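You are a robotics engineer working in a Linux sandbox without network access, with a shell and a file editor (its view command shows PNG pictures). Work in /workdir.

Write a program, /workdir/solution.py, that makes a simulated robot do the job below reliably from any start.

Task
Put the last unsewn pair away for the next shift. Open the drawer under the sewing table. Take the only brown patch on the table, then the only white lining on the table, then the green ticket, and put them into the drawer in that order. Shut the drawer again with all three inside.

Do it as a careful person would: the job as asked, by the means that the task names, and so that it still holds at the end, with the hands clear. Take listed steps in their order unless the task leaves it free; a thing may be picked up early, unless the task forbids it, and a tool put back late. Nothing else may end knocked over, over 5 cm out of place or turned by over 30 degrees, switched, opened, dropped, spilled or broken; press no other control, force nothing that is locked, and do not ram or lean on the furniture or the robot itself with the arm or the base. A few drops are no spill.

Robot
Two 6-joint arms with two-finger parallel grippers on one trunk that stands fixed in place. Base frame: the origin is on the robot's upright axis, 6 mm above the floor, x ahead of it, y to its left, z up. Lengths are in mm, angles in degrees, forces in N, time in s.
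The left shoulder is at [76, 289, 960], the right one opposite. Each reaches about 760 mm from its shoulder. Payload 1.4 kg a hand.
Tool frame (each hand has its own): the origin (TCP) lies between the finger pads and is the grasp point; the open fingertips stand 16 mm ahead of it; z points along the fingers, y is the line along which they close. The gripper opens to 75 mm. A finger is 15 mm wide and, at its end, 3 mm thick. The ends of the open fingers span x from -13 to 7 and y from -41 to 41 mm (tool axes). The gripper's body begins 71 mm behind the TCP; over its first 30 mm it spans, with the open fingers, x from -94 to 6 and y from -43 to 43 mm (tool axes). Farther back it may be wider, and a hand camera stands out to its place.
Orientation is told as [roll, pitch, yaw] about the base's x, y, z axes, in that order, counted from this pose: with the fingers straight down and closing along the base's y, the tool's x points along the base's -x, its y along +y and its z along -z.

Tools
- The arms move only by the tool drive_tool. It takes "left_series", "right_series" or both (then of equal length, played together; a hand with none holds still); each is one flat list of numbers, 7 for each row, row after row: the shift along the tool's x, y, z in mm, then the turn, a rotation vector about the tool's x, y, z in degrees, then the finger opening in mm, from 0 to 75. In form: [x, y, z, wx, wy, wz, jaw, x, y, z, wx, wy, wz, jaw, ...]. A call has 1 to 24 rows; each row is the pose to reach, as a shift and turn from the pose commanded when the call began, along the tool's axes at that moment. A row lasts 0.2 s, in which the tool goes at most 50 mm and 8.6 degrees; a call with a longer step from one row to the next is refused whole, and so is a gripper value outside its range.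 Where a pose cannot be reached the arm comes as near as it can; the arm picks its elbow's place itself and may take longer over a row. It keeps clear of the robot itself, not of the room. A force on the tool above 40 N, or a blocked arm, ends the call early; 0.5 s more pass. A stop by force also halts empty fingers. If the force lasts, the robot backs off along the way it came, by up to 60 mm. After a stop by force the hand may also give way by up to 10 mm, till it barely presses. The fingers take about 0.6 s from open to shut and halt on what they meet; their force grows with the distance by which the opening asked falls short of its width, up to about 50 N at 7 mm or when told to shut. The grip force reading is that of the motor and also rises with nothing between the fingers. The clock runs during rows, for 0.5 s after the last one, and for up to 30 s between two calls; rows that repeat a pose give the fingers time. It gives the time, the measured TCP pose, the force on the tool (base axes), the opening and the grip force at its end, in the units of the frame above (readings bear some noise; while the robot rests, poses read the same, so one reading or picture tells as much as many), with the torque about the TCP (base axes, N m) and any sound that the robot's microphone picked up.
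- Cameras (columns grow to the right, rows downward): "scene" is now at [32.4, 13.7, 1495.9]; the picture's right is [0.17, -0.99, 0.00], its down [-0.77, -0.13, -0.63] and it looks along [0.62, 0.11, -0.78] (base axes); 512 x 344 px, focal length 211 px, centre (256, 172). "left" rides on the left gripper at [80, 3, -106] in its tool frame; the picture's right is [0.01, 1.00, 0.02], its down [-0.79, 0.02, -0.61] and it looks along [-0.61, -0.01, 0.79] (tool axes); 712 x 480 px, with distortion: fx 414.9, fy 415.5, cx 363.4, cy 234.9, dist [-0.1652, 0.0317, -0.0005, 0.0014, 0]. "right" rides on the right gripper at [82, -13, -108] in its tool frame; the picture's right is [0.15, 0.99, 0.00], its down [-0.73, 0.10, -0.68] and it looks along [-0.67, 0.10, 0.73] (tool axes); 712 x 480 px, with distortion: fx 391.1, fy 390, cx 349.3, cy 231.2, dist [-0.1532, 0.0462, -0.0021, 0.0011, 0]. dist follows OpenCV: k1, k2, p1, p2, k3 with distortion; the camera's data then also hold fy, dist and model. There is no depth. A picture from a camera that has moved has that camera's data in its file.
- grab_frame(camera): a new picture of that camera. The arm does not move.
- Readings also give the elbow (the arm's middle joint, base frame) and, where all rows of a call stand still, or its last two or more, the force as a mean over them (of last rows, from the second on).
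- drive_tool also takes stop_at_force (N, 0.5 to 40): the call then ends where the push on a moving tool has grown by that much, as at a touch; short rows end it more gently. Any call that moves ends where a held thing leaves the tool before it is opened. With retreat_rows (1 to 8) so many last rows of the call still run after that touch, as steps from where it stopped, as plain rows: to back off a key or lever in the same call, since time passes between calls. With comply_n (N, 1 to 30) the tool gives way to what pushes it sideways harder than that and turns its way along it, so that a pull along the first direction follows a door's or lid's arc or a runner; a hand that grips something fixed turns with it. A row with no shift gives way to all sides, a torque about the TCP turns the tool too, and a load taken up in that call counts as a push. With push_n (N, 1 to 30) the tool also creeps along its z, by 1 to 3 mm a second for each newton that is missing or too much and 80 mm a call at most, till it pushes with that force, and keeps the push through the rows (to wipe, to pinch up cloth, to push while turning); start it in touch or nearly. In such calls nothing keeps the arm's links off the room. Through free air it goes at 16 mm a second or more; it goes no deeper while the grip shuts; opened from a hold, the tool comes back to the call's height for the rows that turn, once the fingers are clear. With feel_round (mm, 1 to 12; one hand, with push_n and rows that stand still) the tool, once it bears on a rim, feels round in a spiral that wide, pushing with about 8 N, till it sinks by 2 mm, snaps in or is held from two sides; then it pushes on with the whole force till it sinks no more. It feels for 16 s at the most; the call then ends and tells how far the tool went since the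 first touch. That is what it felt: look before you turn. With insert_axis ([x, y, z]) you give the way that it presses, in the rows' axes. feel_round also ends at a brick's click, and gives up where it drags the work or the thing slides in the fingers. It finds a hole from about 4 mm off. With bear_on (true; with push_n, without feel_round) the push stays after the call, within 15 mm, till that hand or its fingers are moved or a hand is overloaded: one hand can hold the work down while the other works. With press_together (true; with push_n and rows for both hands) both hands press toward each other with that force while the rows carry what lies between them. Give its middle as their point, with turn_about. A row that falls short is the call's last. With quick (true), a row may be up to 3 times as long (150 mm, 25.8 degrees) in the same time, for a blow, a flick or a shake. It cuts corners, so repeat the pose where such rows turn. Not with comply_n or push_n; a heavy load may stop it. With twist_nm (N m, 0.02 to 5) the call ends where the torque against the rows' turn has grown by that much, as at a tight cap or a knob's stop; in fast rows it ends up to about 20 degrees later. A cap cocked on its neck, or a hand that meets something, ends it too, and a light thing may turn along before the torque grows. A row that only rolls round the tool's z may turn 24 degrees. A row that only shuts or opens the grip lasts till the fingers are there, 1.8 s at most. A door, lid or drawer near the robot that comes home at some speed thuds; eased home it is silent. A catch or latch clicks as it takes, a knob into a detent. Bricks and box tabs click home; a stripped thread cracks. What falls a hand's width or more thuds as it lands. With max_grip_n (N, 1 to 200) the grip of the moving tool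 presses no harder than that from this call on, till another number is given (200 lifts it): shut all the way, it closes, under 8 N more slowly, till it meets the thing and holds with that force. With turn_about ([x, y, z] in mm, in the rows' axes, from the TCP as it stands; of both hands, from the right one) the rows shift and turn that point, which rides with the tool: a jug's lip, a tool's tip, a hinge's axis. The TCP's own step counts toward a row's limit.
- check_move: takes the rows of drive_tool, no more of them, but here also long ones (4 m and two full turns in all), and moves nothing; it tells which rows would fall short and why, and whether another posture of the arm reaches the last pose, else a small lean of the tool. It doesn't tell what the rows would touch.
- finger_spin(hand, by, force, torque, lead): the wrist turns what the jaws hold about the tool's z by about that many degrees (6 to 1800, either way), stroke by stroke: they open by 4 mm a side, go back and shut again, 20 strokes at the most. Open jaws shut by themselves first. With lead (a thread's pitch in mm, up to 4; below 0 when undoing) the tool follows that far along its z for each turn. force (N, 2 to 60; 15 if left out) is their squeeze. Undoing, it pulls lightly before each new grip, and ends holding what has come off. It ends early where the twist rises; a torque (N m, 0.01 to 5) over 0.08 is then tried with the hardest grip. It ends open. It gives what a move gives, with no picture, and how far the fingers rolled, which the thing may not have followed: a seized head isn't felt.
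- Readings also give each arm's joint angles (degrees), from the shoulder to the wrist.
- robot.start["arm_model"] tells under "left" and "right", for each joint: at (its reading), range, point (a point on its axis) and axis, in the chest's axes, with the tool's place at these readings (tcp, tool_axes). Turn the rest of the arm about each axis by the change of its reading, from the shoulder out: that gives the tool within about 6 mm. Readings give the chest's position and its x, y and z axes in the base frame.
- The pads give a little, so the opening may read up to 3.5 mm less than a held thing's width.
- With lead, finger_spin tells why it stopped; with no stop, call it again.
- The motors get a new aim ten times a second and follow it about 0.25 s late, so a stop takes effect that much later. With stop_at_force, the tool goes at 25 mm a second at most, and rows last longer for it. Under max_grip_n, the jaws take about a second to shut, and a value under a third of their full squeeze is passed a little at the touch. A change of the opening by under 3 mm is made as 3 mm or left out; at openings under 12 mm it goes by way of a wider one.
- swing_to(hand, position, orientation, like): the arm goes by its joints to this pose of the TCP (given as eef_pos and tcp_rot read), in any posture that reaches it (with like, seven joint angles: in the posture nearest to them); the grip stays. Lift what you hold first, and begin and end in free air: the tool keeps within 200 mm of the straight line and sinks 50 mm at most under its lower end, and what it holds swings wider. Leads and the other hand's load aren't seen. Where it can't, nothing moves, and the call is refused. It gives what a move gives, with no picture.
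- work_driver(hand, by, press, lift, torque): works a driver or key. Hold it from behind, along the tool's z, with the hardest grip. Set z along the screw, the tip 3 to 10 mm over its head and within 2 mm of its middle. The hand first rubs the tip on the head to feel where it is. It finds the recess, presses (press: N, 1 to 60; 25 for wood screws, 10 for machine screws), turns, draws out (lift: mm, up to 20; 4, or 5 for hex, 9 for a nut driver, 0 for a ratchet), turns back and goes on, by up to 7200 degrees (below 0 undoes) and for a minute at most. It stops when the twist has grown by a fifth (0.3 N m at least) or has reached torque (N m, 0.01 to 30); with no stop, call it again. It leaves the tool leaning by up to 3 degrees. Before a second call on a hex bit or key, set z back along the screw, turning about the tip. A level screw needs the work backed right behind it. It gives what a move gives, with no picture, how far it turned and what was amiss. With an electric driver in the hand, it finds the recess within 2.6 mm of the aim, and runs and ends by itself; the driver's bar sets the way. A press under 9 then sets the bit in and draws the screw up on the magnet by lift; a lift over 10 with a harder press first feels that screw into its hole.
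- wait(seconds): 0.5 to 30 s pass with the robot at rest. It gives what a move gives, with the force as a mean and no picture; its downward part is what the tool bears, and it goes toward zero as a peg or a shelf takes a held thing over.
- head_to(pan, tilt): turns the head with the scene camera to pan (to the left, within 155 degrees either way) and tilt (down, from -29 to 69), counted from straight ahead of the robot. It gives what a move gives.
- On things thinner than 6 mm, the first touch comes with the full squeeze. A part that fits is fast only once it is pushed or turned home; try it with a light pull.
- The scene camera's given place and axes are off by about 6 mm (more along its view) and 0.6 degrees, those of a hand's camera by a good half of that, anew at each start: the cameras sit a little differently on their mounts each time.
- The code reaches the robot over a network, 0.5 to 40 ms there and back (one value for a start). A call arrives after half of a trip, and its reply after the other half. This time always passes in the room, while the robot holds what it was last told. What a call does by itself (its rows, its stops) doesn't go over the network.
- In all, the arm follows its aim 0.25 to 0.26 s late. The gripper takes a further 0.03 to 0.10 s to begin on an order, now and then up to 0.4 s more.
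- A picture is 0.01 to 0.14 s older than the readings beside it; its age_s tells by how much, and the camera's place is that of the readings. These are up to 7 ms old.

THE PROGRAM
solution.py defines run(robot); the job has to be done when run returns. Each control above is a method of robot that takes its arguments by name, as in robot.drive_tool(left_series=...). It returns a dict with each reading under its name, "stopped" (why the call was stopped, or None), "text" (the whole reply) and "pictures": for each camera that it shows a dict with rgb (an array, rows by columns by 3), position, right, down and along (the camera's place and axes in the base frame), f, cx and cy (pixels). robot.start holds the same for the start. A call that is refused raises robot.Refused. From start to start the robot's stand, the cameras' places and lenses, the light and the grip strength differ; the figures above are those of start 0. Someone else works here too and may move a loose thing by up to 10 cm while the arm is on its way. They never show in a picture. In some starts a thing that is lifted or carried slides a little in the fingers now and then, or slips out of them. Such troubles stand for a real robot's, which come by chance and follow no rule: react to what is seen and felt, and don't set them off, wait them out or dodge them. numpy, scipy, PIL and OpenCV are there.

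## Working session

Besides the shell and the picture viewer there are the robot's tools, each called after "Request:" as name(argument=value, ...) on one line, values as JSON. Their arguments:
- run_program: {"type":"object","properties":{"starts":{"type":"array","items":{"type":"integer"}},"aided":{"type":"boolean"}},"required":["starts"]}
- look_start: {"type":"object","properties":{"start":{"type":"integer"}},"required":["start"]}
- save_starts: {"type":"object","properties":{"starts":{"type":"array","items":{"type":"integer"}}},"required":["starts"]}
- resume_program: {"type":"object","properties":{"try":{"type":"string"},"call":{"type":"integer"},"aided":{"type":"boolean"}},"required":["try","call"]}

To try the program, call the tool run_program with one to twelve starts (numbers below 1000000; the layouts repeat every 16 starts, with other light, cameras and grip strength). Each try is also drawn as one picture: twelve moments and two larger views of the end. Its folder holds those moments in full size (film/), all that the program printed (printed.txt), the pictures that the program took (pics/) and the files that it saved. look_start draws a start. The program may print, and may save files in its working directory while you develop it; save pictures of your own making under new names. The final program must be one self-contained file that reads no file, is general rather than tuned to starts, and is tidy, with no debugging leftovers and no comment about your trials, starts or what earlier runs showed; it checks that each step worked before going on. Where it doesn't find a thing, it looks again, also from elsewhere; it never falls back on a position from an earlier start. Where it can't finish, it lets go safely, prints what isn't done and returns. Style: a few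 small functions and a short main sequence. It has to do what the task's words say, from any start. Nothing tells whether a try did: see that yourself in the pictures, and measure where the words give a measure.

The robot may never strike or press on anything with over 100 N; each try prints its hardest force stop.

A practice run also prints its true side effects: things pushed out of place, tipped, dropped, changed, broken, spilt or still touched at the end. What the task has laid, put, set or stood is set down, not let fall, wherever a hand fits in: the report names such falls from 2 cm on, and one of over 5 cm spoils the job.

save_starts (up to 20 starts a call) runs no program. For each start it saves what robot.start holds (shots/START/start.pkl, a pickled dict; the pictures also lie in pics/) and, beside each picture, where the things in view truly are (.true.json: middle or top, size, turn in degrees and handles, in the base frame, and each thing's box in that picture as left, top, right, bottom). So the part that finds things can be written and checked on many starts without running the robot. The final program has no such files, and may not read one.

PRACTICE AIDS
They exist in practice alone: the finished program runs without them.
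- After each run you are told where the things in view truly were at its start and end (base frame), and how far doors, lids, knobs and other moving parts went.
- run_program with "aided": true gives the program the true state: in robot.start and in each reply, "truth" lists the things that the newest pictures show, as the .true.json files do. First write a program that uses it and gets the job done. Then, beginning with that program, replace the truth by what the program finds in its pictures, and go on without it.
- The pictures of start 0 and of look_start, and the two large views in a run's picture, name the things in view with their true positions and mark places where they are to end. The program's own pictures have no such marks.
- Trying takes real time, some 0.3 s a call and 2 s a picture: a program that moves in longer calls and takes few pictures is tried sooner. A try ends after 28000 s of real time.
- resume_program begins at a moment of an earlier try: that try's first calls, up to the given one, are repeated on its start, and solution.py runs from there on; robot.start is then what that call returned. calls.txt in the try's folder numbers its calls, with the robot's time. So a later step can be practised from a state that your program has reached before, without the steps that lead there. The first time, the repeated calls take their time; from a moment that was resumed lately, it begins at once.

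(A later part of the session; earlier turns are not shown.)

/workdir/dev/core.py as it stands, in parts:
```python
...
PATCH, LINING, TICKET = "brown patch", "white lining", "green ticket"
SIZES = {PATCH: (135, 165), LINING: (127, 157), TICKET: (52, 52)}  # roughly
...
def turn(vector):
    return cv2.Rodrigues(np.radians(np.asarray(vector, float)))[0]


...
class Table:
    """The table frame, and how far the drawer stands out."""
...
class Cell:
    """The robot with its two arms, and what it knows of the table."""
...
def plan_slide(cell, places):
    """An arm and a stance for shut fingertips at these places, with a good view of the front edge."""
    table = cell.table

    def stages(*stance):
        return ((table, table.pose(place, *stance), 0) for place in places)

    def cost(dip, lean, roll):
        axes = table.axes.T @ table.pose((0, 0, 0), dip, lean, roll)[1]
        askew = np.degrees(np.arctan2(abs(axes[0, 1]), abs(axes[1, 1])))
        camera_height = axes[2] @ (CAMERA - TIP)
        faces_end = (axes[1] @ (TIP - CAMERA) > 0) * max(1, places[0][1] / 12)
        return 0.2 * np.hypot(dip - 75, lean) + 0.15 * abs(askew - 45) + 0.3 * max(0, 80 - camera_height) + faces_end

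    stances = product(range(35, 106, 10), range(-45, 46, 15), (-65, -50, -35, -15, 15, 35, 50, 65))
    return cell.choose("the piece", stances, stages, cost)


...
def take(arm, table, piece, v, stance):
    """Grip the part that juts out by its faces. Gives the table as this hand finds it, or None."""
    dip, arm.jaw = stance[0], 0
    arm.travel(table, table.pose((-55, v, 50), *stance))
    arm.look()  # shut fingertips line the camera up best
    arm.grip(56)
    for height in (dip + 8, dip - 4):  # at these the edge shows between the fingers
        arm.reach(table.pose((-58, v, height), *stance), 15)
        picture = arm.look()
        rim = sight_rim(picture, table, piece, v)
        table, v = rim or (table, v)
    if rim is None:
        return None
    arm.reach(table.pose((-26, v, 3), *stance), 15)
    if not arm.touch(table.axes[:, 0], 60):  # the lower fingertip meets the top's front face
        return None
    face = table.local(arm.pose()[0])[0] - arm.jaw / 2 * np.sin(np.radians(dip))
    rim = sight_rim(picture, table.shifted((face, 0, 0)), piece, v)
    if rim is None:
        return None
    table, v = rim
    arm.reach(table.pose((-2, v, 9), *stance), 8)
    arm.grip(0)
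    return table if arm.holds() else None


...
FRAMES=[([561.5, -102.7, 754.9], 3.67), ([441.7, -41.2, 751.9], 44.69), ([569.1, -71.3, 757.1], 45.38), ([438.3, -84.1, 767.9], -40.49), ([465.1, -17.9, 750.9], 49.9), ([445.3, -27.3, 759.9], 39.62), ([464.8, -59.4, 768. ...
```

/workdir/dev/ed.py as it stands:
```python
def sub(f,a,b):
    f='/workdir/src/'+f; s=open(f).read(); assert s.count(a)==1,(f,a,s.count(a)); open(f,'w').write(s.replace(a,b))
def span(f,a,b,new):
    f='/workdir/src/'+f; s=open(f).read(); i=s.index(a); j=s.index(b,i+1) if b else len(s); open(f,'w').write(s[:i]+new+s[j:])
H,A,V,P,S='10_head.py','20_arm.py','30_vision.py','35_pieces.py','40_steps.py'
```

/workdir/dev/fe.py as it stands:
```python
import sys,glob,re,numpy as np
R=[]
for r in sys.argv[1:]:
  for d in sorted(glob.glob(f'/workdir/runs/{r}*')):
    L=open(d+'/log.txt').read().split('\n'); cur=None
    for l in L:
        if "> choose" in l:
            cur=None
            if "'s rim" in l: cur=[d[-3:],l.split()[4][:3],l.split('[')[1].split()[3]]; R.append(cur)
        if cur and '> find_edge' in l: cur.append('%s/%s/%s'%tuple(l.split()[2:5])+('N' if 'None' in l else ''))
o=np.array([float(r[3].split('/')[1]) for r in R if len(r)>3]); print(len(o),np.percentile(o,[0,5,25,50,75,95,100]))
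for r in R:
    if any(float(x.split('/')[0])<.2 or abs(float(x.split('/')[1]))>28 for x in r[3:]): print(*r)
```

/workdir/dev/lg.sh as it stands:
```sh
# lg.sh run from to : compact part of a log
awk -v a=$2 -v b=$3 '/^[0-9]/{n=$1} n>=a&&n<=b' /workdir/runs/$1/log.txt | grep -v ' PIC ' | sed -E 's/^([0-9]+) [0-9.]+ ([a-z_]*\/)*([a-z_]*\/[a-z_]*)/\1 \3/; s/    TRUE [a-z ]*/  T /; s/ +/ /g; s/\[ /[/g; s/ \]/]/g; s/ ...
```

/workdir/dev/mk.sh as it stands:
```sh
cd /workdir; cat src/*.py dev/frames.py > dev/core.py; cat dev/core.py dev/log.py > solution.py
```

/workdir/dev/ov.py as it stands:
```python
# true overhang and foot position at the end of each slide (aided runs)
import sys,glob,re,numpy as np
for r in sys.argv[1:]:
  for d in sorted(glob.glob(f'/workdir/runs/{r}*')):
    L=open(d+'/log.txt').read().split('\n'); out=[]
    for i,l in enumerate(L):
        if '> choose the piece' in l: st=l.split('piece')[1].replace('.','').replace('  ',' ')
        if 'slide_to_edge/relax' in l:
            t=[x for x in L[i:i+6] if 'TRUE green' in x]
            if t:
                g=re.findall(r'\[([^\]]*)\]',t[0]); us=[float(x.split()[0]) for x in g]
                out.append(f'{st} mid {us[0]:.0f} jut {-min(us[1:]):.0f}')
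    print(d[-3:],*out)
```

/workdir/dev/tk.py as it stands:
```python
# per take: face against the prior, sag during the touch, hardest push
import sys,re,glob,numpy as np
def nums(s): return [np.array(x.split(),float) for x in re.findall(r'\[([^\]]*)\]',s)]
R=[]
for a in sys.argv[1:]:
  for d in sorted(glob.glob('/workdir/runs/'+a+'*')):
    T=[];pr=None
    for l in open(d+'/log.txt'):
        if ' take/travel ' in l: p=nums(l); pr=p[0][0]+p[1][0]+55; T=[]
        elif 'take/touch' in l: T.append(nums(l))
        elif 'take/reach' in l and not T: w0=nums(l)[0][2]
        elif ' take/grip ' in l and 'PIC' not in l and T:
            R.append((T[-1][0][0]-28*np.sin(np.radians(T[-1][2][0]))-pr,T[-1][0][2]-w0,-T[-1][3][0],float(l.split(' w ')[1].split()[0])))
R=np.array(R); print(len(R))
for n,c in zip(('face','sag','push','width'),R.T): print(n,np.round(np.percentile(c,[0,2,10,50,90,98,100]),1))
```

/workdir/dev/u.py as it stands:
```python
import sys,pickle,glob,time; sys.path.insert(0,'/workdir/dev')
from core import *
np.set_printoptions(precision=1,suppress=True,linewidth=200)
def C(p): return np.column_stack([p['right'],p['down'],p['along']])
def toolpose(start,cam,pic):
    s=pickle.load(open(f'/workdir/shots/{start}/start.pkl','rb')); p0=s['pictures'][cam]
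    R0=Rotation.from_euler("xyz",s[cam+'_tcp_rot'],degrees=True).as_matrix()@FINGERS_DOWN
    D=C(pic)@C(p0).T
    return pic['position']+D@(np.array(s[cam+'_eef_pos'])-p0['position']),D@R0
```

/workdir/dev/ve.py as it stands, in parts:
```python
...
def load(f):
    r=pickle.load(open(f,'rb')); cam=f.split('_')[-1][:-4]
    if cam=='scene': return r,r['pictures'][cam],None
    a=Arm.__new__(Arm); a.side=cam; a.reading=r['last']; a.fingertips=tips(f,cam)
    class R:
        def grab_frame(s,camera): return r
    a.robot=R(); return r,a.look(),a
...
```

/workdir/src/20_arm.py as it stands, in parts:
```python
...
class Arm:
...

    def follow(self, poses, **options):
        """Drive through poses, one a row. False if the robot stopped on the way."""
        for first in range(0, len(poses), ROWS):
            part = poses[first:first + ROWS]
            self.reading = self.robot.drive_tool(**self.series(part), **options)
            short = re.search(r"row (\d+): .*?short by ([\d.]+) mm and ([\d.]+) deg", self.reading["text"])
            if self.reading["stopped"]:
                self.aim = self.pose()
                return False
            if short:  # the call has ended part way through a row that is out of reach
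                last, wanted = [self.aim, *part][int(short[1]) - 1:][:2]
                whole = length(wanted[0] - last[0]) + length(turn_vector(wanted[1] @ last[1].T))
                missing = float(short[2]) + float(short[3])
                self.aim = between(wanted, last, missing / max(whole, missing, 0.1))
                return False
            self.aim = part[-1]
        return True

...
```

Request:
run_program(starts=[504,514,519,535,515,524], aided=true)

```text
start 504: the program ran to its end; ended at 407 s after 302 calls; force stops 0; side effects: none; picture: runs/021_start504/film.png
truly, at the start (base frame, mm): table drawer middle [636.0, -51.0, 668.0], slid to 0.0 (shut 0.0, open 230.0); brown patch middle [541.0, -170.0, 765.0], its own corners [[499.0, -92.0, 765.0], [472.0, -225.0, 765.0], [582.0, -247.0, 765.0], [609.0, -114.0, 765.0]], 100% lying open; white lining middle [549.0, 120.0, 764.0], its own corners [[498.0, 189.0, 764.0], [491.0, 57.0, 764.0], [605.0, 57.0, 764.0], [606.0, 183.0, 764.0]], 100% lying open; green bundle ticket middle [601.0, -19.0, 764.0], its own corners [[597.0, 17.0, 764.0], [563.0, -23.0, 764.0], [604.0, -54.0, 764.0], [638.0, -15.0, 764.0]], 100% lying open; thread take-up lever middle [606.0, -350.0, 996.0], turned to 0.0 degrees (shut -2.0, open 58.0); upper tension knob middle [580.0, -390.0, 989.0], turned to -0.0 degrees (shut -180.0, open 180.0); main tension knob middle [585.0, -385.0, 874.0], turned to 0.0 degrees (shut -180.0, open 180.0); grey tie strip middle [659.0, -62.0, 766.0], its own corners [[601.0, -56.0, 765.0], [719.0, 41.0, 765.0], [729.0, 32.0, 765.0], [614.0, -51.0, 765.0]], 100% lying open; needle bar middle [654.0, -341.0, 840.0], slid to 0.0 (shut -1.0, open 32.0);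 foot pressure knob middle [676.0, -338.0, 1036.0], turned to 0.0 degrees (shut -180.0, open 180.0); bobbin slide plate middle [654.0, -301.0, 765.0], slid to 0.0 (shut 0.0, open 50.0); presser foot middle [666.0, -341.0, 805.0], slid to 12.0 (shut 0.0, open 12.0); feed dog middle [654.0, -341.0, 762.0], slid to 0.0 (shut -5.0, open 5.0)
truly, at the end (base frame, mm): table drawer middle [636.0, -51.0, 668.0], slid to -0.0 (shut 0.0, open 230.0); brown patch middle [616.0, -57.0, 661.0], its own corners [[565.0, 14.0, 670.0], [556.0, -120.0, 664.0], [668.0, -128.0, 657.0], [676.0, 7.0, 657.0]], 100% lying open; white lining middle [612.0, -64.0, 663.0], its own corners [[536.0, -28.0, 672.0], [591.0, -146.0, 665.0], [691.0, -92.0, 658.0], [632.0, 19.0, 659.0]], 100% lying open; green bundle ticket middle [607.0, -68.0, 665.0], its own corners [[613.0, -33.0, 663.0], [570.0, -62.0, 673.0], [601.0, -103.0, 667.0], [643.0, -74.0, 660.0]], 100% lying open
truly, parts that move: table drawer slides from 0 (shut) to 230 (open) mm: 0 at the start, 0 to 174.6 on the way, -0 at the end; thread take-up lever turns from -2 (shut) to 58 (open) degrees: 0 at the start, 0 to 0 on the way, 0 at the end; upper tension knob turns from -180 (shut) to 180 (open) degrees: -0 at the start, -0 to -0 on the way, -0 at the end; main tension knob turns from -180 (shut) to 180 (open) degrees: 0 at the start, 0 to 0 on the way, 0 at the end; needle bar slides from -1 (shut) to 32 (open) mm: 0 at the start, 0 to 0 on the way, 0 at the end; foot pressure knob turns from -180 (shut) to 180 (open) degrees: 0 at the start, 0 to 0 on the way, 0 at the end; bobbin slide plate slides from 0 (shut) to 50 (open) mm: 0 at the start, 0 to 0 on the way, 0 at the end; presser foot slides from 0 (shut) to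 12 (open) mm: 12 at the start, 12 to 12 on the way, 12 at the end
The patch, the lining and the ticket lie in the shut drawer.

start 514: the program ran to its end; ended at 358 s after 275 calls; force stops 0; side effects: none; picture: runs/021_start514/film.png
truly, at the start (base frame, mm): table drawer middle [656.0, 17.0, 661.0], slid to 40.1 (shut 0.0, open 230.0); brown patch middle [704.0, -106.0, 758.0], its own corners [[619.0, -82.0, 758.0], [696.0, -193.0, 758.0], [789.0, -129.0, 758.0], [711.0, -18.0, 758.0]], 100% lying open; white lining middle [501.0, 102.0, 757.0], its own corners [[416.0, 113.0, 757.0], [506.0, 16.0, 757.0], [585.0, 98.0, 757.0], [496.0, 186.0, 757.0]], 100% lying open; green bundle ticket middle [637.0, 43.0, 757.0], its own corners [[609.0, 65.0, 757.0], [614.0, 13.0, 757.0], [665.0, 21.0, 757.0], [660.0, 72.0, 757.0]], 100% lying open; silver bobbin middle [505.0, 6.0, 654.0], turned -45.0 degrees; silver bobbin middle [533.0, -22.0, 654.0], turned -15.0 degrees; silver bobbin middle [562.0, -50.0, 654.0], turned 15.0 degrees; gold bobbin middle [536.0, 38.0, 654.0], turned -45.0 degrees; gold bobbin middle [565.0, 10.0, 654.0], turned -25.0 degrees; gold bobbin middle [593.0, -18.0, 654.0], turned -5.0 degrees
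truly, at the end (base frame, mm): table drawer middle [684.0, 46.0, 661.0], slid to 0.1 (shut 0.0, open 230.0); brown patch middle [673.0, -21.0, 656.0], its own corners [[587.0, -38.0, 661.0], [705.0, -102.0, 654.0], [759.0, -4.0, 650.0], [640.0, 61.0, 656.0]], 100% lying open; white lining middle [659.0, -22.0, 658.0], its own corners [[575.0, -27.0, 664.0], [680.0, -104.0, 657.0], [742.0, -9.0, 653.0], [638.0, 60.0, 657.0]], 100% lying open; green bundle ticket middle [674.0, 10.0, 656.0], its own corners [[641.0, 24.0, 659.0], [660.0, -25.0, 659.0], [707.0, -4.0, 654.0], [688.0, 45.0, 654.0]], 100% lying open
truly, parts that move: table drawer slides from 0 (shut) to 230 (open) mm: 40.1 at the start, -0 to 209.4 on the way, 0.1 at the end; bobbin slide plate slides from 0 (shut) to 50 (open) mm: 0 at the start, 0 to 0 on the way, 0 at the end; main tension knob turns from -180 (shut) to 180 (open) degrees: 0 at the start, 0 to 0 on the way, 0 at the end; foot lifter lever turns from 0 (shut) to 80 (open) degrees: 80 at the start, 80 to 80 on the way, 80 at the end; foot pressure knob turns from -180 (shut) to 180 (open) degrees: 0 at the start, 0 to 0 on the way, 0 at the end; thread take-up lever turns from -2 (shut) to 58 (open) degrees: 0 at the start, 0 to 0 on the way, 0 at the end; upper tension knob turns from -180 (shut) to 180 (open) degrees: -0 at the start, -0 to -0 on the way, -0 at the end; needle bar slides from -1 (shut) to 32 (open) mm: 0 at the start, 0 to 0 on the way, 0 at the end
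The patch, the lining and the ticket lie in the shut drawer.

start 519: the program ran to its end; ended at 438 s after 326 calls; force stops 0; side effects: none; picture: runs/021_start519/film.png
truly, at the start (base frame, mm): table drawer middle [708.0, -6.0, 673.0], slid to 0.0 (shut 0.0, open 230.0); brown patch middle [728.0, -158.0, 770.0], its own corners [[643.0, -134.0, 770.0], [720.0, -245.0, 770.0], [812.0, -181.0, 770.0], [735.0, -70.0, 770.0]], 100% lying open; white lining middle [524.0, 49.0, 769.0], its own corners [[440.0, 60.0, 769.0], [529.0, -37.0, 769.0], [608.0, 46.0, 769.0], [519.0, 134.0, 769.0]], 100% lying open; green bundle ticket middle [660.0, -10.0, 769.0], its own corners [[632.0, 12.0, 769.0], [637.0, -39.0, 769.0], [688.0, -32.0, 769.0], [683.0, 20.0, 769.0]], 100% lying open
truly, at the end (base frame, mm): table drawer middle [708.0, -6.0, 673.0], slid to 0.0 (shut 0.0, open 230.0); green bundle ticket middle [707.0, -48.0, 670.0], its own corners [[702.0, -13.0, 667.0], [670.0, -53.0, 671.0], [712.0, -83.0, 673.0], [744.0, -43.0, 668.0]], 100% lying open
truly, parts that move: table drawer slides from 0 (shut) to 230 (open) mm: 0 at the start, 0 to 205 on the way, 0 at the end; bobbin slide plate slides from 0 (shut) to 50 (open) mm: 0 at the start, 0 to 0 on the way, 0 at the end; presser foot slides from 0 (shut) to 12 (open) mm: 12 at the start, 12 to 12 on the way, 12 at the end; main tension knob turns from -180 (shut) to 180 (open) degrees: 0 at the start, 0 to 0 on the way, 0 at the end; thread take-up lever turns from -2 (shut) to 58 (open) degrees: 0 at the start, 0 to 0 on the way, 0 at the end; foot lifter lever turns from 0 (shut) to 80 (open) degrees: 80 at the start, 80 to 80 on the way, 80 at the end; foot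 pressure knob turns from -180 (shut) to 180 (open) degrees: 0 at the start, 0 to 0 on the way, 0 at the end; needle bar slides from -1 (shut) to 32 (open) mm: 0 at the start, 0 to 0 on the way, 0 at the end
The patch, the lining and the ticket lie in the shut drawer.

start 535: the program ran to its end; ended at 410 s after 305 calls; force stops 0; side effects: none; picture: runs/021_start535/film.png
truly, at the start (base frame, mm): table drawer middle [708.0, -6.0, 673.0], slid to 0.0 (shut 0.0, open 230.0); brown patch middle [728.0, -158.0, 770.0], its own corners [[643.0, -134.0, 770.0], [720.0, -245.0, 770.0], [812.0, -181.0, 770.0], [735.0, -70.0, 770.0]], 100% lying open; white lining middle [524.0, 49.0, 769.0], its own corners [[440.0, 60.0, 769.0], [529.0, -37.0, 769.0], [608.0, 46.0, 769.0], [519.0, 134.0, 769.0]], 100% lying open; green bundle ticket middle [660.0, -10.0, 769.0], its own corners [[632.0, 12.0, 769.0], [637.0, -39.0, 769.0], [688.0, -32.0, 769.0], [683.0, 20.0, 769.0]], 100% lying open
truly, at the end (base frame, mm): table drawer middle [708.0, -6.0, 673.0], slid to 0.0 (shut 0.0, open 230.0); brown patch middle [727.0, -46.0, 666.0], its own corners [[641.0, -63.0, 672.0], [759.0, -128.0, 664.0], [813.0, -30.0, 662.0], [694.0, 35.0, 662.0]], 100% lying open; white lining middle [704.0, -46.0, 668.0], its own corners [[620.0, -44.0, 676.0], [718.0, -130.0, 668.0], [788.0, -41.0, 663.0], [690.0, 37.0, 663.0]], 100% lying open; green bundle ticket middle [710.0, -39.0, 669.0], its own corners [[685.0, -13.0, 668.0], [683.0, -65.0, 673.0], [734.0, -64.0, 670.0], [737.0, -13.0, 665.0]], 100% lying open
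truly, parts that move: table drawer slides from 0 (shut) to 230 (open) mm: 0 at the start, 0 to 205.3 on the way, 0 at the end; bobbin slide plate slides from 0 (shut) to 50 (open) mm: 0 at the start, 0 to 0 on the way, 0 at the end; thread take-up lever turns from -2 (shut) to 58 (open) degrees: 0 at the start, 0 to 0 on the way, 0 at the end; main tension knob turns from -180 (shut) to 180 (open) degrees: 0 at the start, 0 to 0 on the way, 0 at the end; foot lifter lever turns from 0 (shut) to 80 (open) degrees: 80 at the start, 80 to 80 on the way, 80 at the end; foot pressure knob turns from -180 (shut) to 180 (open) degrees: 0 at the start, 0 to 0 on the way, 0 at the end; needle bar slides from -1 (shut) to 32 (open) mm: 0 at the start, 0 to 0 on the way, 0 at the end; presser foot slides from 0 (shut) to 12 (open) mm: 12 at the start, 12 to 12 on the way, 12 at the end
Could not put the green ticket in: no hand can reach to the piece.
The patch, the lining and the ticket lie in the shut drawer.

start 515: the program ran to its end; ended at 420 s after 302 calls; force stops 0; side effects: none; picture: runs/021_start515/film.png
truly, at the start (base frame, mm): table drawer middle [538.0, -169.0, 672.0], slid to 33.2 (shut 0.0, open 230.0); brown patch middle [414.0, -221.0, 768.0], its own corners [[432.0, -135.0, 768.0], [326.0, -219.0, 768.0], [396.0, -307.0, 768.0], [502.0, -222.0, 768.0]], 100% lying open; white lining middle [606.0, -4.0, 768.0], its own corners [[611.0, 81.0, 768.0], [522.0, -15.0, 768.0], [609.0, -88.0, 768.0], [691.0, 7.0, 768.0]], 100% lying open; green bundle ticket middle [557.0, -144.0, 768.0], its own corners [[577.0, -114.0, 768.0], [526.0, -123.0, 768.0], [537.0, -173.0, 768.0], [588.0, -165.0, 768.0]], 100% lying open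; upper tension knob middle [302.0, -415.0, 992.0], turned to -0.0 degrees (shut -180.0, open 180.0); main tension knob middle [309.0, -414.0, 877.0], turned to 0.0 degrees (shut -180.0, open 180.0); foot pressure knob middle [409.0, -437.0, 1039.0], turned to 0.0 degrees (shut -180.0, open 180.0); presser foot middle [400.0, -433.0, 809.0], slid to 12.0 (shut 0.0, open 12.0); bobbin slide plate middle [417.0, -394.0, 768.0], slid to 0.0 (shut 0.0, open 50.0); feed dog middle [391.0, -425.0, 766.0], slid to 0.0 (shut -5.0, open 5.0); white tailor chalk middle [414.0, -154.0, 663.0], turned -131.0 degrees; grey tie strip middle [574.0, -215.0, 769.0], its own corners [[533.0, -173.0, 768.0], [687.0, -174.0, 768.0], [688.0, -188.0, 768.0], [546.0, -177.0, 768.0]], 100% lying open; silver bobbin middle [491.0, -50.0, 665.0], turned -101.0 degrees; silver bobbin middle [517.0, -19.0, 665.0], turned -131.0 degrees; silver bobbin middle [465.0, -80.0, 665.0], turned -71.0 degrees
truly, at the end (base frame, mm): table drawer middle [563.0, -191.0, 672.0], slid to 0.2 (shut 0.0, open 230.0); brown patch middle [536.0, -193.0, 665.0], its own corners [[542.0, -106.0, 673.0], [449.0, -204.0, 667.0], [531.0, -281.0, 660.0], [623.0, -182.0, 660.0]], 100% lying open; white lining middle [551.0, -189.0, 666.0], its own corners [[595.0, -116.0, 665.0], [471.0, -160.0, 670.0], [514.0, -265.0, 664.0], [631.0, -218.0, 660.0]], 100% lying open; green bundle ticket middle [536.0, -192.0, 668.0], its own corners [[559.0, -165.0, 667.0], [508.0, -168.0, 674.0], [514.0, -219.0, 669.0], [565.0, -216.0, 664.0]], 100% lying open; slower key middle [86.0, -646.0, 982.0], slid to -0.0 (shut 0.0, open 2.0); faster key middle [67.0, -667.0, 982.0], slid to -0.0 (shut 0.0, open 2.0); counter reset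 key middle [49.0, -688.0, 982.0], slid to -0.0 (shut 0.0, open 2.0); winder latch middle [255.0, -598.0, 1030.0], turned to 0.0 degrees (shut 0.0, open 22.0); gold bobbin middle [269.0, -579.0, 1032.0], turned -131.0 degrees; bobbin winder spindle middle [269.0, -579.0, 1027.0], turned to 0.0 degrees (shut 0.0, open 360.0); lamp key middle [49.0, -688.0, 946.0], slid to -0.0 (shut 0.0, open 2.0); handwheel middle [113.0, -749.0, 964.0], turned to -0.0 degrees (shut 0.0, open 360.0); upper tension knob middle [302.0, -415.0, 992.0], turned to -0.0 degrees (shut -180.0, open 180.0); reverse lever middle [116.0, -626.0, 841.0], turned to -0.0 degrees (shut 0.0, open 25.0); foot pressure knob middle [409.0, -437.0, 1039.0], turned to 0.0 degrees (shut -180.0, open 180.0); main tension knob middle [309.0, -414.0, 877.0], turned to 0.0 degrees (shut -180.0, open 180.0)
truly, parts that move: table drawer slides from 0 (shut) to 230 (open) mm: 33.2 at the start, -0 to 188.2 on the way, 0.2 at the end; upper tension knob turns from -180 (shut) to 180 (open) degrees: -0 at the start, -0 to -0 on the way, -0 at the end; main tension knob turns from -180 (shut) to 180 (open) degrees: 0 at the start, 0 to 0 on the way, 0 at the end; foot pressure knob turns from -180 (shut) to 180 (open) degrees: 0 at the start, 0 to 0 on the way, 0 at the end; presser foot slides from 0 (shut) to 12 (open) mm: 12 at the start, 12 to 12 on the way, 12 at the end; bobbin slide plate slides from 0 (shut) to 50 (open) mm: 0 at the start, 0 to 0 on the way, 0 at the end; feed dog slides from -5 (shut) to 5 (open) mm: 0 at the start, 0 to 0 on the way, 0 at the end; winder latch turns from 0 (shut) to 22 (open) degrees: 0 at the start, 0 to 0 on the way, 0 at the end
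The patch, the lining and the ticket lie in the shut drawer.

start 524: the program ran to its end; ended at 352 s after 271 calls; force stops 0; side effects: none; picture: runs/021_start524/film.png
truly, at the start (base frame, mm): table drawer middle [409.0, 478.0, 659.0], slid to 0.0 (shut 0.0, open 230.0); brown patch middle [526.0, 380.0, 755.0], its own corners [[448.0, 340.0, 755.0], [580.0, 311.0, 755.0], [604.0, 420.0, 755.0], [472.0, 450.0, 755.0]], 100% lying open; white lining middle [237.0, 393.0, 755.0], its own corners [[167.0, 344.0, 755.0], [298.0, 334.0, 755.0], [301.0, 448.0, 755.0], [175.0, 452.0, 755.0]], 100% lying open; green bundle ticket middle [376.0, 443.0, 755.0], its own corners [[341.0, 440.0, 755.0], [380.0, 406.0, 755.0], [412.0, 446.0, 755.0], [373.0, 480.0, 755.0]], 100% lying open; grey tie strip middle [421.0, 500.0, 756.0], its own corners [[414.0, 442.0, 755.0], [319.0, 563.0, 755.0], [329.0, 573.0, 755.0], [409.0, 455.0, 755.0]], 100% lying open; foot pressure knob middle [697.0, 512.0, 1026.0], turned to 0.0 degrees (shut -180.0, open 180.0); bobbin slide plate middle [659.0, 491.0, 756.0], slid to 0.0 (shut 0.0, open 50.0); needle bar middle [700.0, 490.0, 831.0], slid to 0.0 (shut -1.0, open 32.0); presser foot middle [700.0, 502.0, 796.0], slid to 12.0 (shut 0.0, open 12.0); feed dog middle [700.0, 490.0, 753.0], slid to 0.0 (shut -5.0, open 5.0)
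truly, at the end (base frame, mm): table drawer middle [409.0, 478.0, 659.0], slid to 0.0 (shut 0.0, open 230.0); brown patch middle [395.0, 466.0, 652.0], its own corners [[319.0, 423.0, 657.0], [452.0, 398.0, 655.0], [472.0, 508.0, 648.0], [339.0, 533.0, 647.0]], 100% lying open; drawer under the table top [408.0, 442.0, 647.0], turned -2.0 degrees; white lining middle [437.0, 458.0, 653.0], its own corners [[369.0, 407.0, 661.0], [499.0, 400.0, 651.0], [499.0, 514.0, 647.0], [374.0, 515.0, 648.0]], 100% lying open; green bundle ticket middle [415.0, 478.0, 653.0], its own corners [[384.0, 461.0, 654.0], [433.0, 446.0, 656.0], [446.0, 496.0, 651.0], [396.0, 511.0, 650.0]], 100% lying open
truly, parts that move: table drawer slides from 0 (shut) to 230 (open) mm: 0 at the start, 0 to 211.4 on the way, 0 at the end; foot pressure knob turns from -180 (shut) to 180 (open) degrees: 0 at the start, 0 to 0 on the way, 0 at the end; bobbin slide plate slides from 0 (shut) to 50 (open) mm: 0 at the start, 0 to 0 on the way, 0 at the end; needle bar slides from -1 (shut) to 32 (open) mm: 0 at the start, 0 to 0 on the way, 0 at the end; presser foot slides from 0 (shut) to 12 (open) mm: 12 at the start, 12 to 12 on the way, 12 at the end; feed dog slides from -5 (shut) to 5 (open) mm: 0 at the start, 0 to 0 on the way, 0 at the end; main tension knob turns from -180 (shut) to 180 (open) degrees: 0 at the start, 0 to 0 on the way, 0 at the end; foot lifter lever turns from 0 (shut) to 80 (open) degrees: 80 at the start, 80 to 80 on the way, 80 at the end
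The patch, the lining and the ticket lie in the shut drawer.
```

```bash
cd /workdir; python3 dev/dg.py 021 | tr -d '\n' | sed 's/021_start/\n/g; s/  */ /g'; echo; cd dev; python3 ov.py 021; python3 fe.py 021; python3 tk.py 021; tail -6 ../runs/021_start519/log.txt | cut -c1-70; cat plan.py | head -30
```

```text
504 13:Hl185,42,80,15,90 h2.18 h2.15 w9.9 37:Sr65,0,50 41:Sr75,0,-50 66:Tr-90,24,-15,-90,-85,70 over=16 w56.4 top1 w1.6 top15 top-77 IN brown [ -35 -6 -102] 104:Sl55,0,65 109:Sl65,0,35 134:Tl71,30,0,90,-85,70 over=29 w56.1 top1 w1.6 top22 top-72 IN white [ -39 -13 -100] 174:Sr75,0,50 178:Sr55,15,50 207:Sr75,0,-50 236:Tr-34,24,-15,-90,-70,70 over=22 w55.5 top-0 w1.6 top10 top-92 IN green [-36 -17 -99] 276:Hl0,80,42,-15,90 h2.94 h2.56 w9.6
514 13:Hr215,42,50,0,90 h2.52 h1.72 w9.7 33:Sr35,-15,-65 37:Sr45,-15,-65 66:Tr-38,12,0,90,-115,70 over=23 w56.5 top1 w1.4 top18 top-77 IN brown [ -65 -46 -103] 104:Sr55,0,65 134:Tr109,24,0,90,-115,70 over=12 w55.4 top1 w1.4 top16 top-85 IN white [ -74 -36 -101] 172:Sl75,-30,-35 177:Sl75,-30,-15 209:Tr58,18,0,90,-70,50 over=20 w56.2 top-0 w1.4 top13 top-100 IN green [ -76 -18 -101] 253:Hr0,50,42,0,90 h2.51 h1.97 w9.7
515 13:Hl200,42,80,-30,90 h1.28 h1.61 w9.6 35:Sr75,0,-50 62:Tl-42,24,-15,-90,-85,70 over=10 w56.0 top0 w1.6 top13 top-79 IN brown [ -42 -19 -103] 106:NONE 106:Sr105,30,45 110:Sl45,0,65 134:Tl112,30,-15,90,-85,70 over=24 w55.7 top0 w1.3 top18 top-76 IN white [ -33 -6 -102] 173:Sr75,0,35 177:Sr75,0,15 209:Sl65,0,65 237:Tl37,24,0,-90,-70,60 over=21 w56.0 top0 w1.3 top19 top-95 IN green [ -41 -18 -100] 278:Hl0,80,42,-15,90 h2.50 h2.06 w9.9
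519 13:Hr215,42,50,0,90 h1.43 h1.41 w9.7 34:Sr35,-15,-65 53:Tr-79,12,-15,90,-115,70 over=16 w56.1 top1 65:noCross 72:Sr55,-15,-50 95:Tr-35,12,0,90,-115,70 over=15 w55.6 top1 w1.7 top11 top-79 IN brown [ -63 -34 -103] 133:Sl75,-30,-35 138:Sl85,-30,35 165:Sr55,0,65 186:Tr67,18,0,90,-100,70 over=17 w56.5 top1 w1.5 top16 top-81 IN white [ -45 -35 -103] 223:Sl65,-30,-35 228:NONE 233:Sr45,0,-65 263:Tr45,12,0,90,-70,50 over=19 w56.5 top-0 w1.5 top8 top-96 IN green [-70 -29 -99] 302:Hr0,50,42,0,90 h2.51 h2.16 w9.9
524 13:Hl215,42,70,0,90 h1.79 h1.85 w9.4 36:Sl75,0,50 40:Sl75,-15,35 66:Tl-49,24,-15,90,-115,70 over=5 w56.2 top1 w1.3 top17 top-93 IN brown [ -59 14 -103] 102:Sl75,15,50 105:Sl85,30,65 134:Tl52,30,0,90,-115,70 over=8 w56.4 top1 w1.3 top18 top-85 IN white [ -66 -28 -102] 170:Sl75,0,50 174:Sl75,-15,35 206:Tl-7,24,-15,90,-70,60 over=19 w56.2 top0 w1.2 top16 top-100 IN green [ -44 -6 -103] 243:Hl0,60,42,0,90 h3.09 h2.55 w9.8
535 13:Hr215,42,50,0,90 h1.64 h1.60 w9.6 34:Sr45,-15,-65 58:Tr-62,12,-15,90,-115,70 over=19 w56.1 top1 69:noCross 76:Sr45,-15,-65 97:Tr-68,18,0,90,-100,70 over=17 w56.4 top1 w1.7 top11 top-78 IN brown [ -48 -44 -103] 135:NONE 135:Sl105,-30,-45 139:Sl85,-30,-35 142:Sl85,-30,35 168:Tr93,18,0,90,-100,70 over=16 w55.8 top1 w1.7 top13 top-74 IN white [ -59 -29 -101] 210:Sr45,-15,-65 241:Tr38,12,0,90,-70,50 over=22 w56.1 top-0 w1.3 top10 top-90 IN green [ -59 -24 -100] 281:Hr0,50,42,0,90 h2.38 h2.20 w9.9
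504  right [55 15 50] room 30 mid 51 jut -14  right [ 75  0 -50] room 30 mid 15 jut 22
514  left [ 75 -30 -15] room 30 mid 17 jut 20
515  right [75 0 15] room 30 mid 55 jut -17  left [65 0 65] room 30 mid 16 jut 21
519  right [ 45  0 -65] room 30 mid 14 jut 19
524  left [ 75 -15 35] room 30 mid 17 jut 19
535  right [ 45 -15 -65] room 26 mid 15 jut 22
20 [-13.   -12.05  -9.25  -8.     0.25   3.85  20.  ]
18
face [-8.6 -8.3 -7.3 -2.1  3.5  5.1  5.7]
sag [-1.5 -1.4 -1.2 -0.7  0.2  0.8  1. ]
push [ 9.   9.   9.7 15.  18.3 21.6 23. ]
width [1.2 1.2 1.3 1.4 1.7 1.7 1.7]
326 shut_drawer/watch_drawer PIC scene
    TRUE drawer 0.0
    TRUE brown patch [ 127.9  -29.2 -102.1] top -94 1.0 [ 59  25 -95] 
    TRUE white lining [ 139.9  -28.6 -101.1] top -94 1.0 [115  52 -98]
    TRUE green bundle ticket [134.3 -28.6 -99.1] top -96 1.0 [ 156   -
      > find_pull 2.0 0.78 [-2.  0.  0.]
# offline check of the planner and the ways on all layouts
from u import *
import core, multiprocessing as mp
class R:
    def __init__(s,i): s.start=pickle.load(open(f'/workdir/shots/{i}/start.pkl','rb'))
def one(i):
    c=Cell(R(i)); c.table=T=Table(FRAMES[i][0],turn([0,0,FRAMES[i][1]]),10); t=time.time(); out=[]; ways=[]
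    class M(Table):
        def distance(s,p): return np.minimum(box_distance(s.local(p),MACHINE),box_distance(s.local(p),THREAD_STAND))
    def follow(s,poses,**k):
        m=M(T.origin,T.axes); qs=[s.chain.inverse(p)[0] for p in poses]
        g=min(s.chain.clearance(T,q,s.jaw) for q in qs); P=core.PLATE; core.PLATE=((0,0,-9),(1,1,-8))
        h=min(min(s.chain.clearance(m,q,s.jaw) for q in qs),m.distance(np.array([p[0] for p in poses])).min()); core.PLATE=P
        ways.append(f'{len(poses)}:{g:.0f}/{h:.0f}'); s.aim=poses[-1]; return True
    Arm.follow=follow; Arm.in_reach=lambda s,p:True
    def say(n,r): out.append(f"{n} {r[0].side[0]}{list(map(int,r[1]))}<{c.score:.0f}>".replace(', ',',')); c.use(r[0]); return r
    try:
        for a in c.arms: c.park(a)
        a,(g,f,l,le,ro)=say('open',plan_drawer(c,(215,200,185))); a.jaw=34; a.travel(T,handle_view(T,f,le,ro)); T.pulled=g; a.aim=T.pose(T.handle(),l,le,ro,36)
        core.Plan=lambda *a:None; Arm.look=lambda s:None; ch=Cell.choose
        Cell.choose=lambda s,*a:say('look',ch(s,*a))
        for pl in ((80,160),(80,-120)): look_down(c,LINING,pl)
        Cell.choose=ch
        for p,pl in((PATCH,(70,-120)),(LINING,(76,170)),(TICKET,(129,31))):
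            c.use(None); c.tried=[]; spot=plan_take(c,'e',p,range(-85,101,15),pl[1])[1][0]; c.tried=[]
            a,st=say(p[6:],plan_slide(c,[(*e,h) for e in(pl,(SIZES[p][0]/2-15,spot)) for h in(0,65)]))
            a.jaw=0; a.travel(T,T.pose((*pl,65),*st)); a.aim=T.pose((SIZES[p][0]/2-15,spot,35),*st)
            a,(v,d,le,ro,e,sp)=say('take',plan_take(c,'e',p,[spot],spot)); a.jaw=56; a.travel(T,T.pose((-55,v,50),d,le,ro)); a.jaw=36; a.aim=T.pose((e+15,-15,10),sp+10,le,ro)
        c.use(None); a,(g,f,l,le,ro)=say('shut',plan_drawer(c,(0,))); a.jaw=34; a.travel(T,handle_view(T,f,le,ro)); T.pulled=g; a.aim=T.pose(T.handle(),l,le,ro,36); c.use(None)
    except Trouble as e: out.append('TROUBLE '+str(e))
```

```bash
cd /workdir/dev; sh lg.sh 021_start519 53 65 | grep -v 'T \['; sh lg.sh 021_start535 60 69 | grep '>'; python3 ve.py 2 021_start519:62,65 021_start535:66,69; cat > rc.py <<'E'
from u import *
import core, multiprocessing as mp
class R:
    def __init__(s,i): s.start=pickle.load(open(f'/workdir/shots/{i}/start.pkl','rb'))
def one(i):
    c=Cell(R(i)); c.table=Table(FRAMES[i][0],turn([0,0,FRAMES[i][1]]),190); out=f'{i:2d}'
    for p,pl,spot in((PATCH,(70,-120),-70),(LINING,(76,170),80),(TICKET,(129,31),30)):
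        bad=[]
        for r,a in product((50,100),range(-90,91,45)):
            q=np.array(pl)+r*np.array([np.cos(np.radians(a)),np.sin(np.radians(a))]); c.tried=[]
            try: plan_slide(c,[(*e,h) for e in(q,(SIZES[p][0]/2-15,spot)) for h in(0,65)])
            except Trouble: bad.append(f'{r}@{a}')
        if bad: out+=f' {p[6:]}: '+' '.join(bad)
    return out
with mp.Pool(4) as P: print('\n'.join(P.map(one,range(16))))
E
time python3 rc.py
```

```text
 > outline brown patch [-8 -154] [126 -4] mid [59 -79]
 > find_edge 0.11 3 0 [4 -88 6]
 > choose the brown patch's rim right [-79 12 -15 90 -115 70] room 27
55 take/travel r [1 -91 84] aim [-1 -1 9] [19 -15 44] F [5 -5 -4] w 0 46
56 take/travel r [-50 -88 57] aim [0 0 -1] [12 -15 90] F [-3 5 4] w 0 46
58 take/grip r [-49 -89 59] aim [-1 1 -2] [12 -15 90] F [0 1 0] w 56 0
60 take/reach r [-52 -87 29] aim [-1 -1 -3] [13 -15 90] F [-2 4 5] w 56 0
61 reach/shift r [-52 -88 26] aim [-1 -2 -3] [13 -15 90] F [-1 3 2] w 56 0
 > find_edge 0.59 -13 -2 [4 -88 -6]
 > crossing -68.0
63 take/reach r [-54 -79 5] aim [1 2 -4] [12 -15 90] F [-1 0 2] w 56 0
64 reach/shift r [-52 -76 -0] aim [0 0 -1] [12 -14 90] F [-3 3 6] w 56 0
 > find_edge 0.74 5 -1 [4 -77 -1]
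 > crossing None
 > find_edge 0.54 -9 -1 [6 -67 -3]
 > crossing -82.0
 > find_edge 0.71 2 -1 [6 -87 -1]
 > crossing None
 0 ticket: 100@0 100@45
 1
 2 patch: 100@-45 100@0
 3
 4
 5
 6
 7 patch: 100@-45 100@0 ticket: 100@-45
 8
 9
10 ticket: 100@0
11
12 lining: 100@90
13
14
15
real	0m40.472s
user	1m17.577s
sys	0m0.191s
```

View /workdir/dev/o.png

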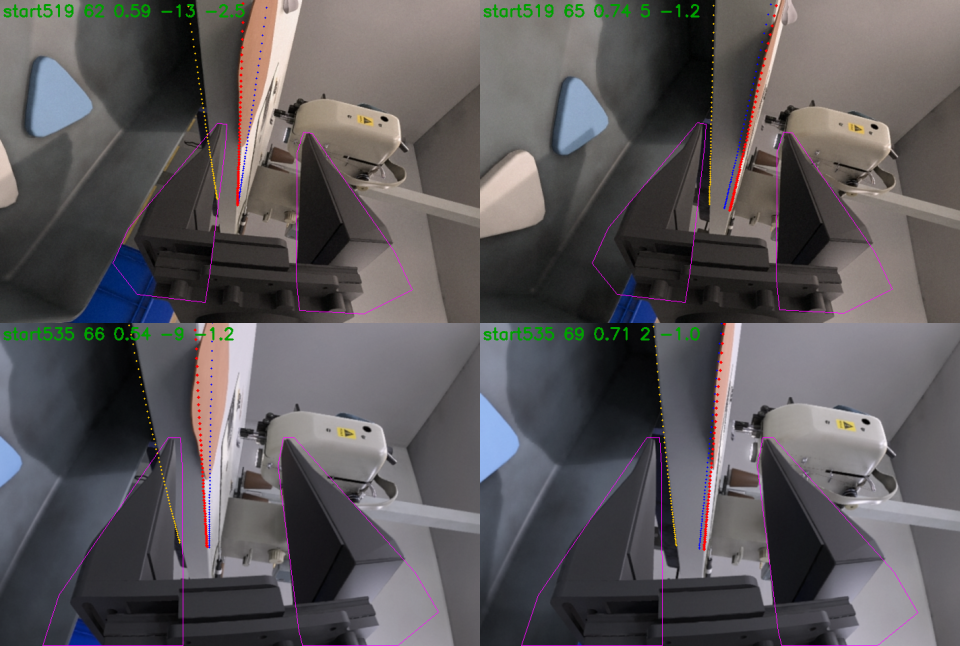

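```bash
cd /workdir/dev; python3 - <<'E'
from ed import *
sub(S,"for height in (dip + 8, dip - 4):","for height in (dip + 6, 28):")
sub(S,"stances = product(range(35, 106, 10), range(-45, 46, 15), (-65,","stances = product(range(25, 106, 10), range(-45, 46, 15), (-65,")
E
sh mk.sh; python3 rc.py | grep ':'; python3 plan.py | cut -c1-330 | sed -E 's/look [^>]*> //g' | grep -c TROUBLE;  python3 plan.py | grep -oE '(patch|lining|ticket) [lr]\[[0-9]+' | sed -E 's/ [lr]\[/ /' | sort | uniq -c | tr '\n' ';'
```

```text
 0 ticket: 100@0 100@45
 2 patch: 100@-45 100@0
 7 patch: 100@-45 100@0 ticket: 100@-45
10 ticket: 100@0
12 lining: 100@90
0
      4 lining 55;      5 lining 65;      6 lining 75;      1 lining 95;      2 patch 45;      6 patch 65;      8 patch 75;      2 ticket 45;      1 ticket 55;      6 ticket 65;      7 ticket 75;
```

```bash
cd /workdir/dev; python3 - <<'E'
from ed import *
sub(S,"stances = product(range(25, 106, 10)","stances = product(range(35, 106, 10)")
E
sh mk.sh; sed 's/for e in(q,(SIZES\[p\]\[0\]\/2-15,spot))/for e in(q,q-(50,0))/' rc.py > rc2.py; python3 rc2.py | grep ':'
```

```text
 0 ticket: 100@0 100@45
 2 patch: 100@-45 100@0
 7 patch: 100@-45 100@0 ticket: 100@-45
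10 ticket: 100@0
12 lining: 100@45 100@90
```

```bash
cd /workdir/dev; python3 - <<'E'
from ed import *
s=open('/workdir/src/20_arm.py').read(); s=s.replace(', **options)',')'); open('/workdir/src/20_arm.py','w').write(s)
E
cat > final.py <<'E'
import glob,re,ast
s=''.join(open(f).read().rstrip('\n')+'\n\n\n' for f in sorted(glob.glob('/workdir/src/*.py'))).rstrip('\n')+'\n'
s=re.sub(r'(?m)^ *(find_\w+\.score|Plan\.score, Plan\.rim|self\.score) = .*\n','',s)
open('/workdir/solution.py','w').write(s)
t=ast.parse(s); names=[n.id for n in ast.walk(t) if isinstance(n,ast.Name) and isinstance(n.ctx,ast.Load)]+[n.attr for n in ast.walk(t) if isinstance(n,ast.Attribute) and isinstance(n.ctx,ast.Load)]
for n in ast.walk(t):
    if isinstance(n,(ast.FunctionDef,ast.ClassDef)) and n.name not in names and n.name not in('run','__init__'): print('unused def',n.name)
    if isinstance(n,ast.FunctionDef):
        ld={m.id for m in ast.walk(n) if isinstance(m,ast.Name) and isinstance(m.ctx,ast.Load)}
        st={m.id for m in ast.walk(n) if isinstance(m,ast.Name) and isinstance(m.ctx,ast.Store)}|{a.arg for a in n.args.args}
        if st-ld-{'_'}: print(n.name,'unused',st-ld-{'_'})
        if n.end_lineno-n.lineno>28: print('long',n.name,n.end_lineno-n.lineno)
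for n in t.body:
    if isinstance(n,ast.Assign):
        for m in ast.walk(n.targets[0]):
            if isinstance(m,ast.Name) and m.id not in names: print('unused const',m.id)
print(len(s.split('\n')),'lines; longest',max(map(len,s.split('\n'))),'; score attrs',s.count('.score'),'options',s.count('**options'))
E
python3 final.py; sed -n '60,66p' ../runs/021_start524/calls.txt | cut -c1-400; ls ../runs/021_start524/pics | head -5;  ls ../runs/021_start524/pics | wc -l
```

```text
long lining 32
cost unused {'roll'}
1027 lines; longest 119 ; score attrs 0 options 0
60 87.2 s drive_tool
61 87.2 s grab_frame
62 88.5 s drive_tool
63 88.5 s grab_frame
64 90.1 s drive_tool
65 91.6 s drive_tool
66 91.6 s grab_frame
000_left.json
000_left.png
000_right.json
000_right.png
000_scene.json
134
```

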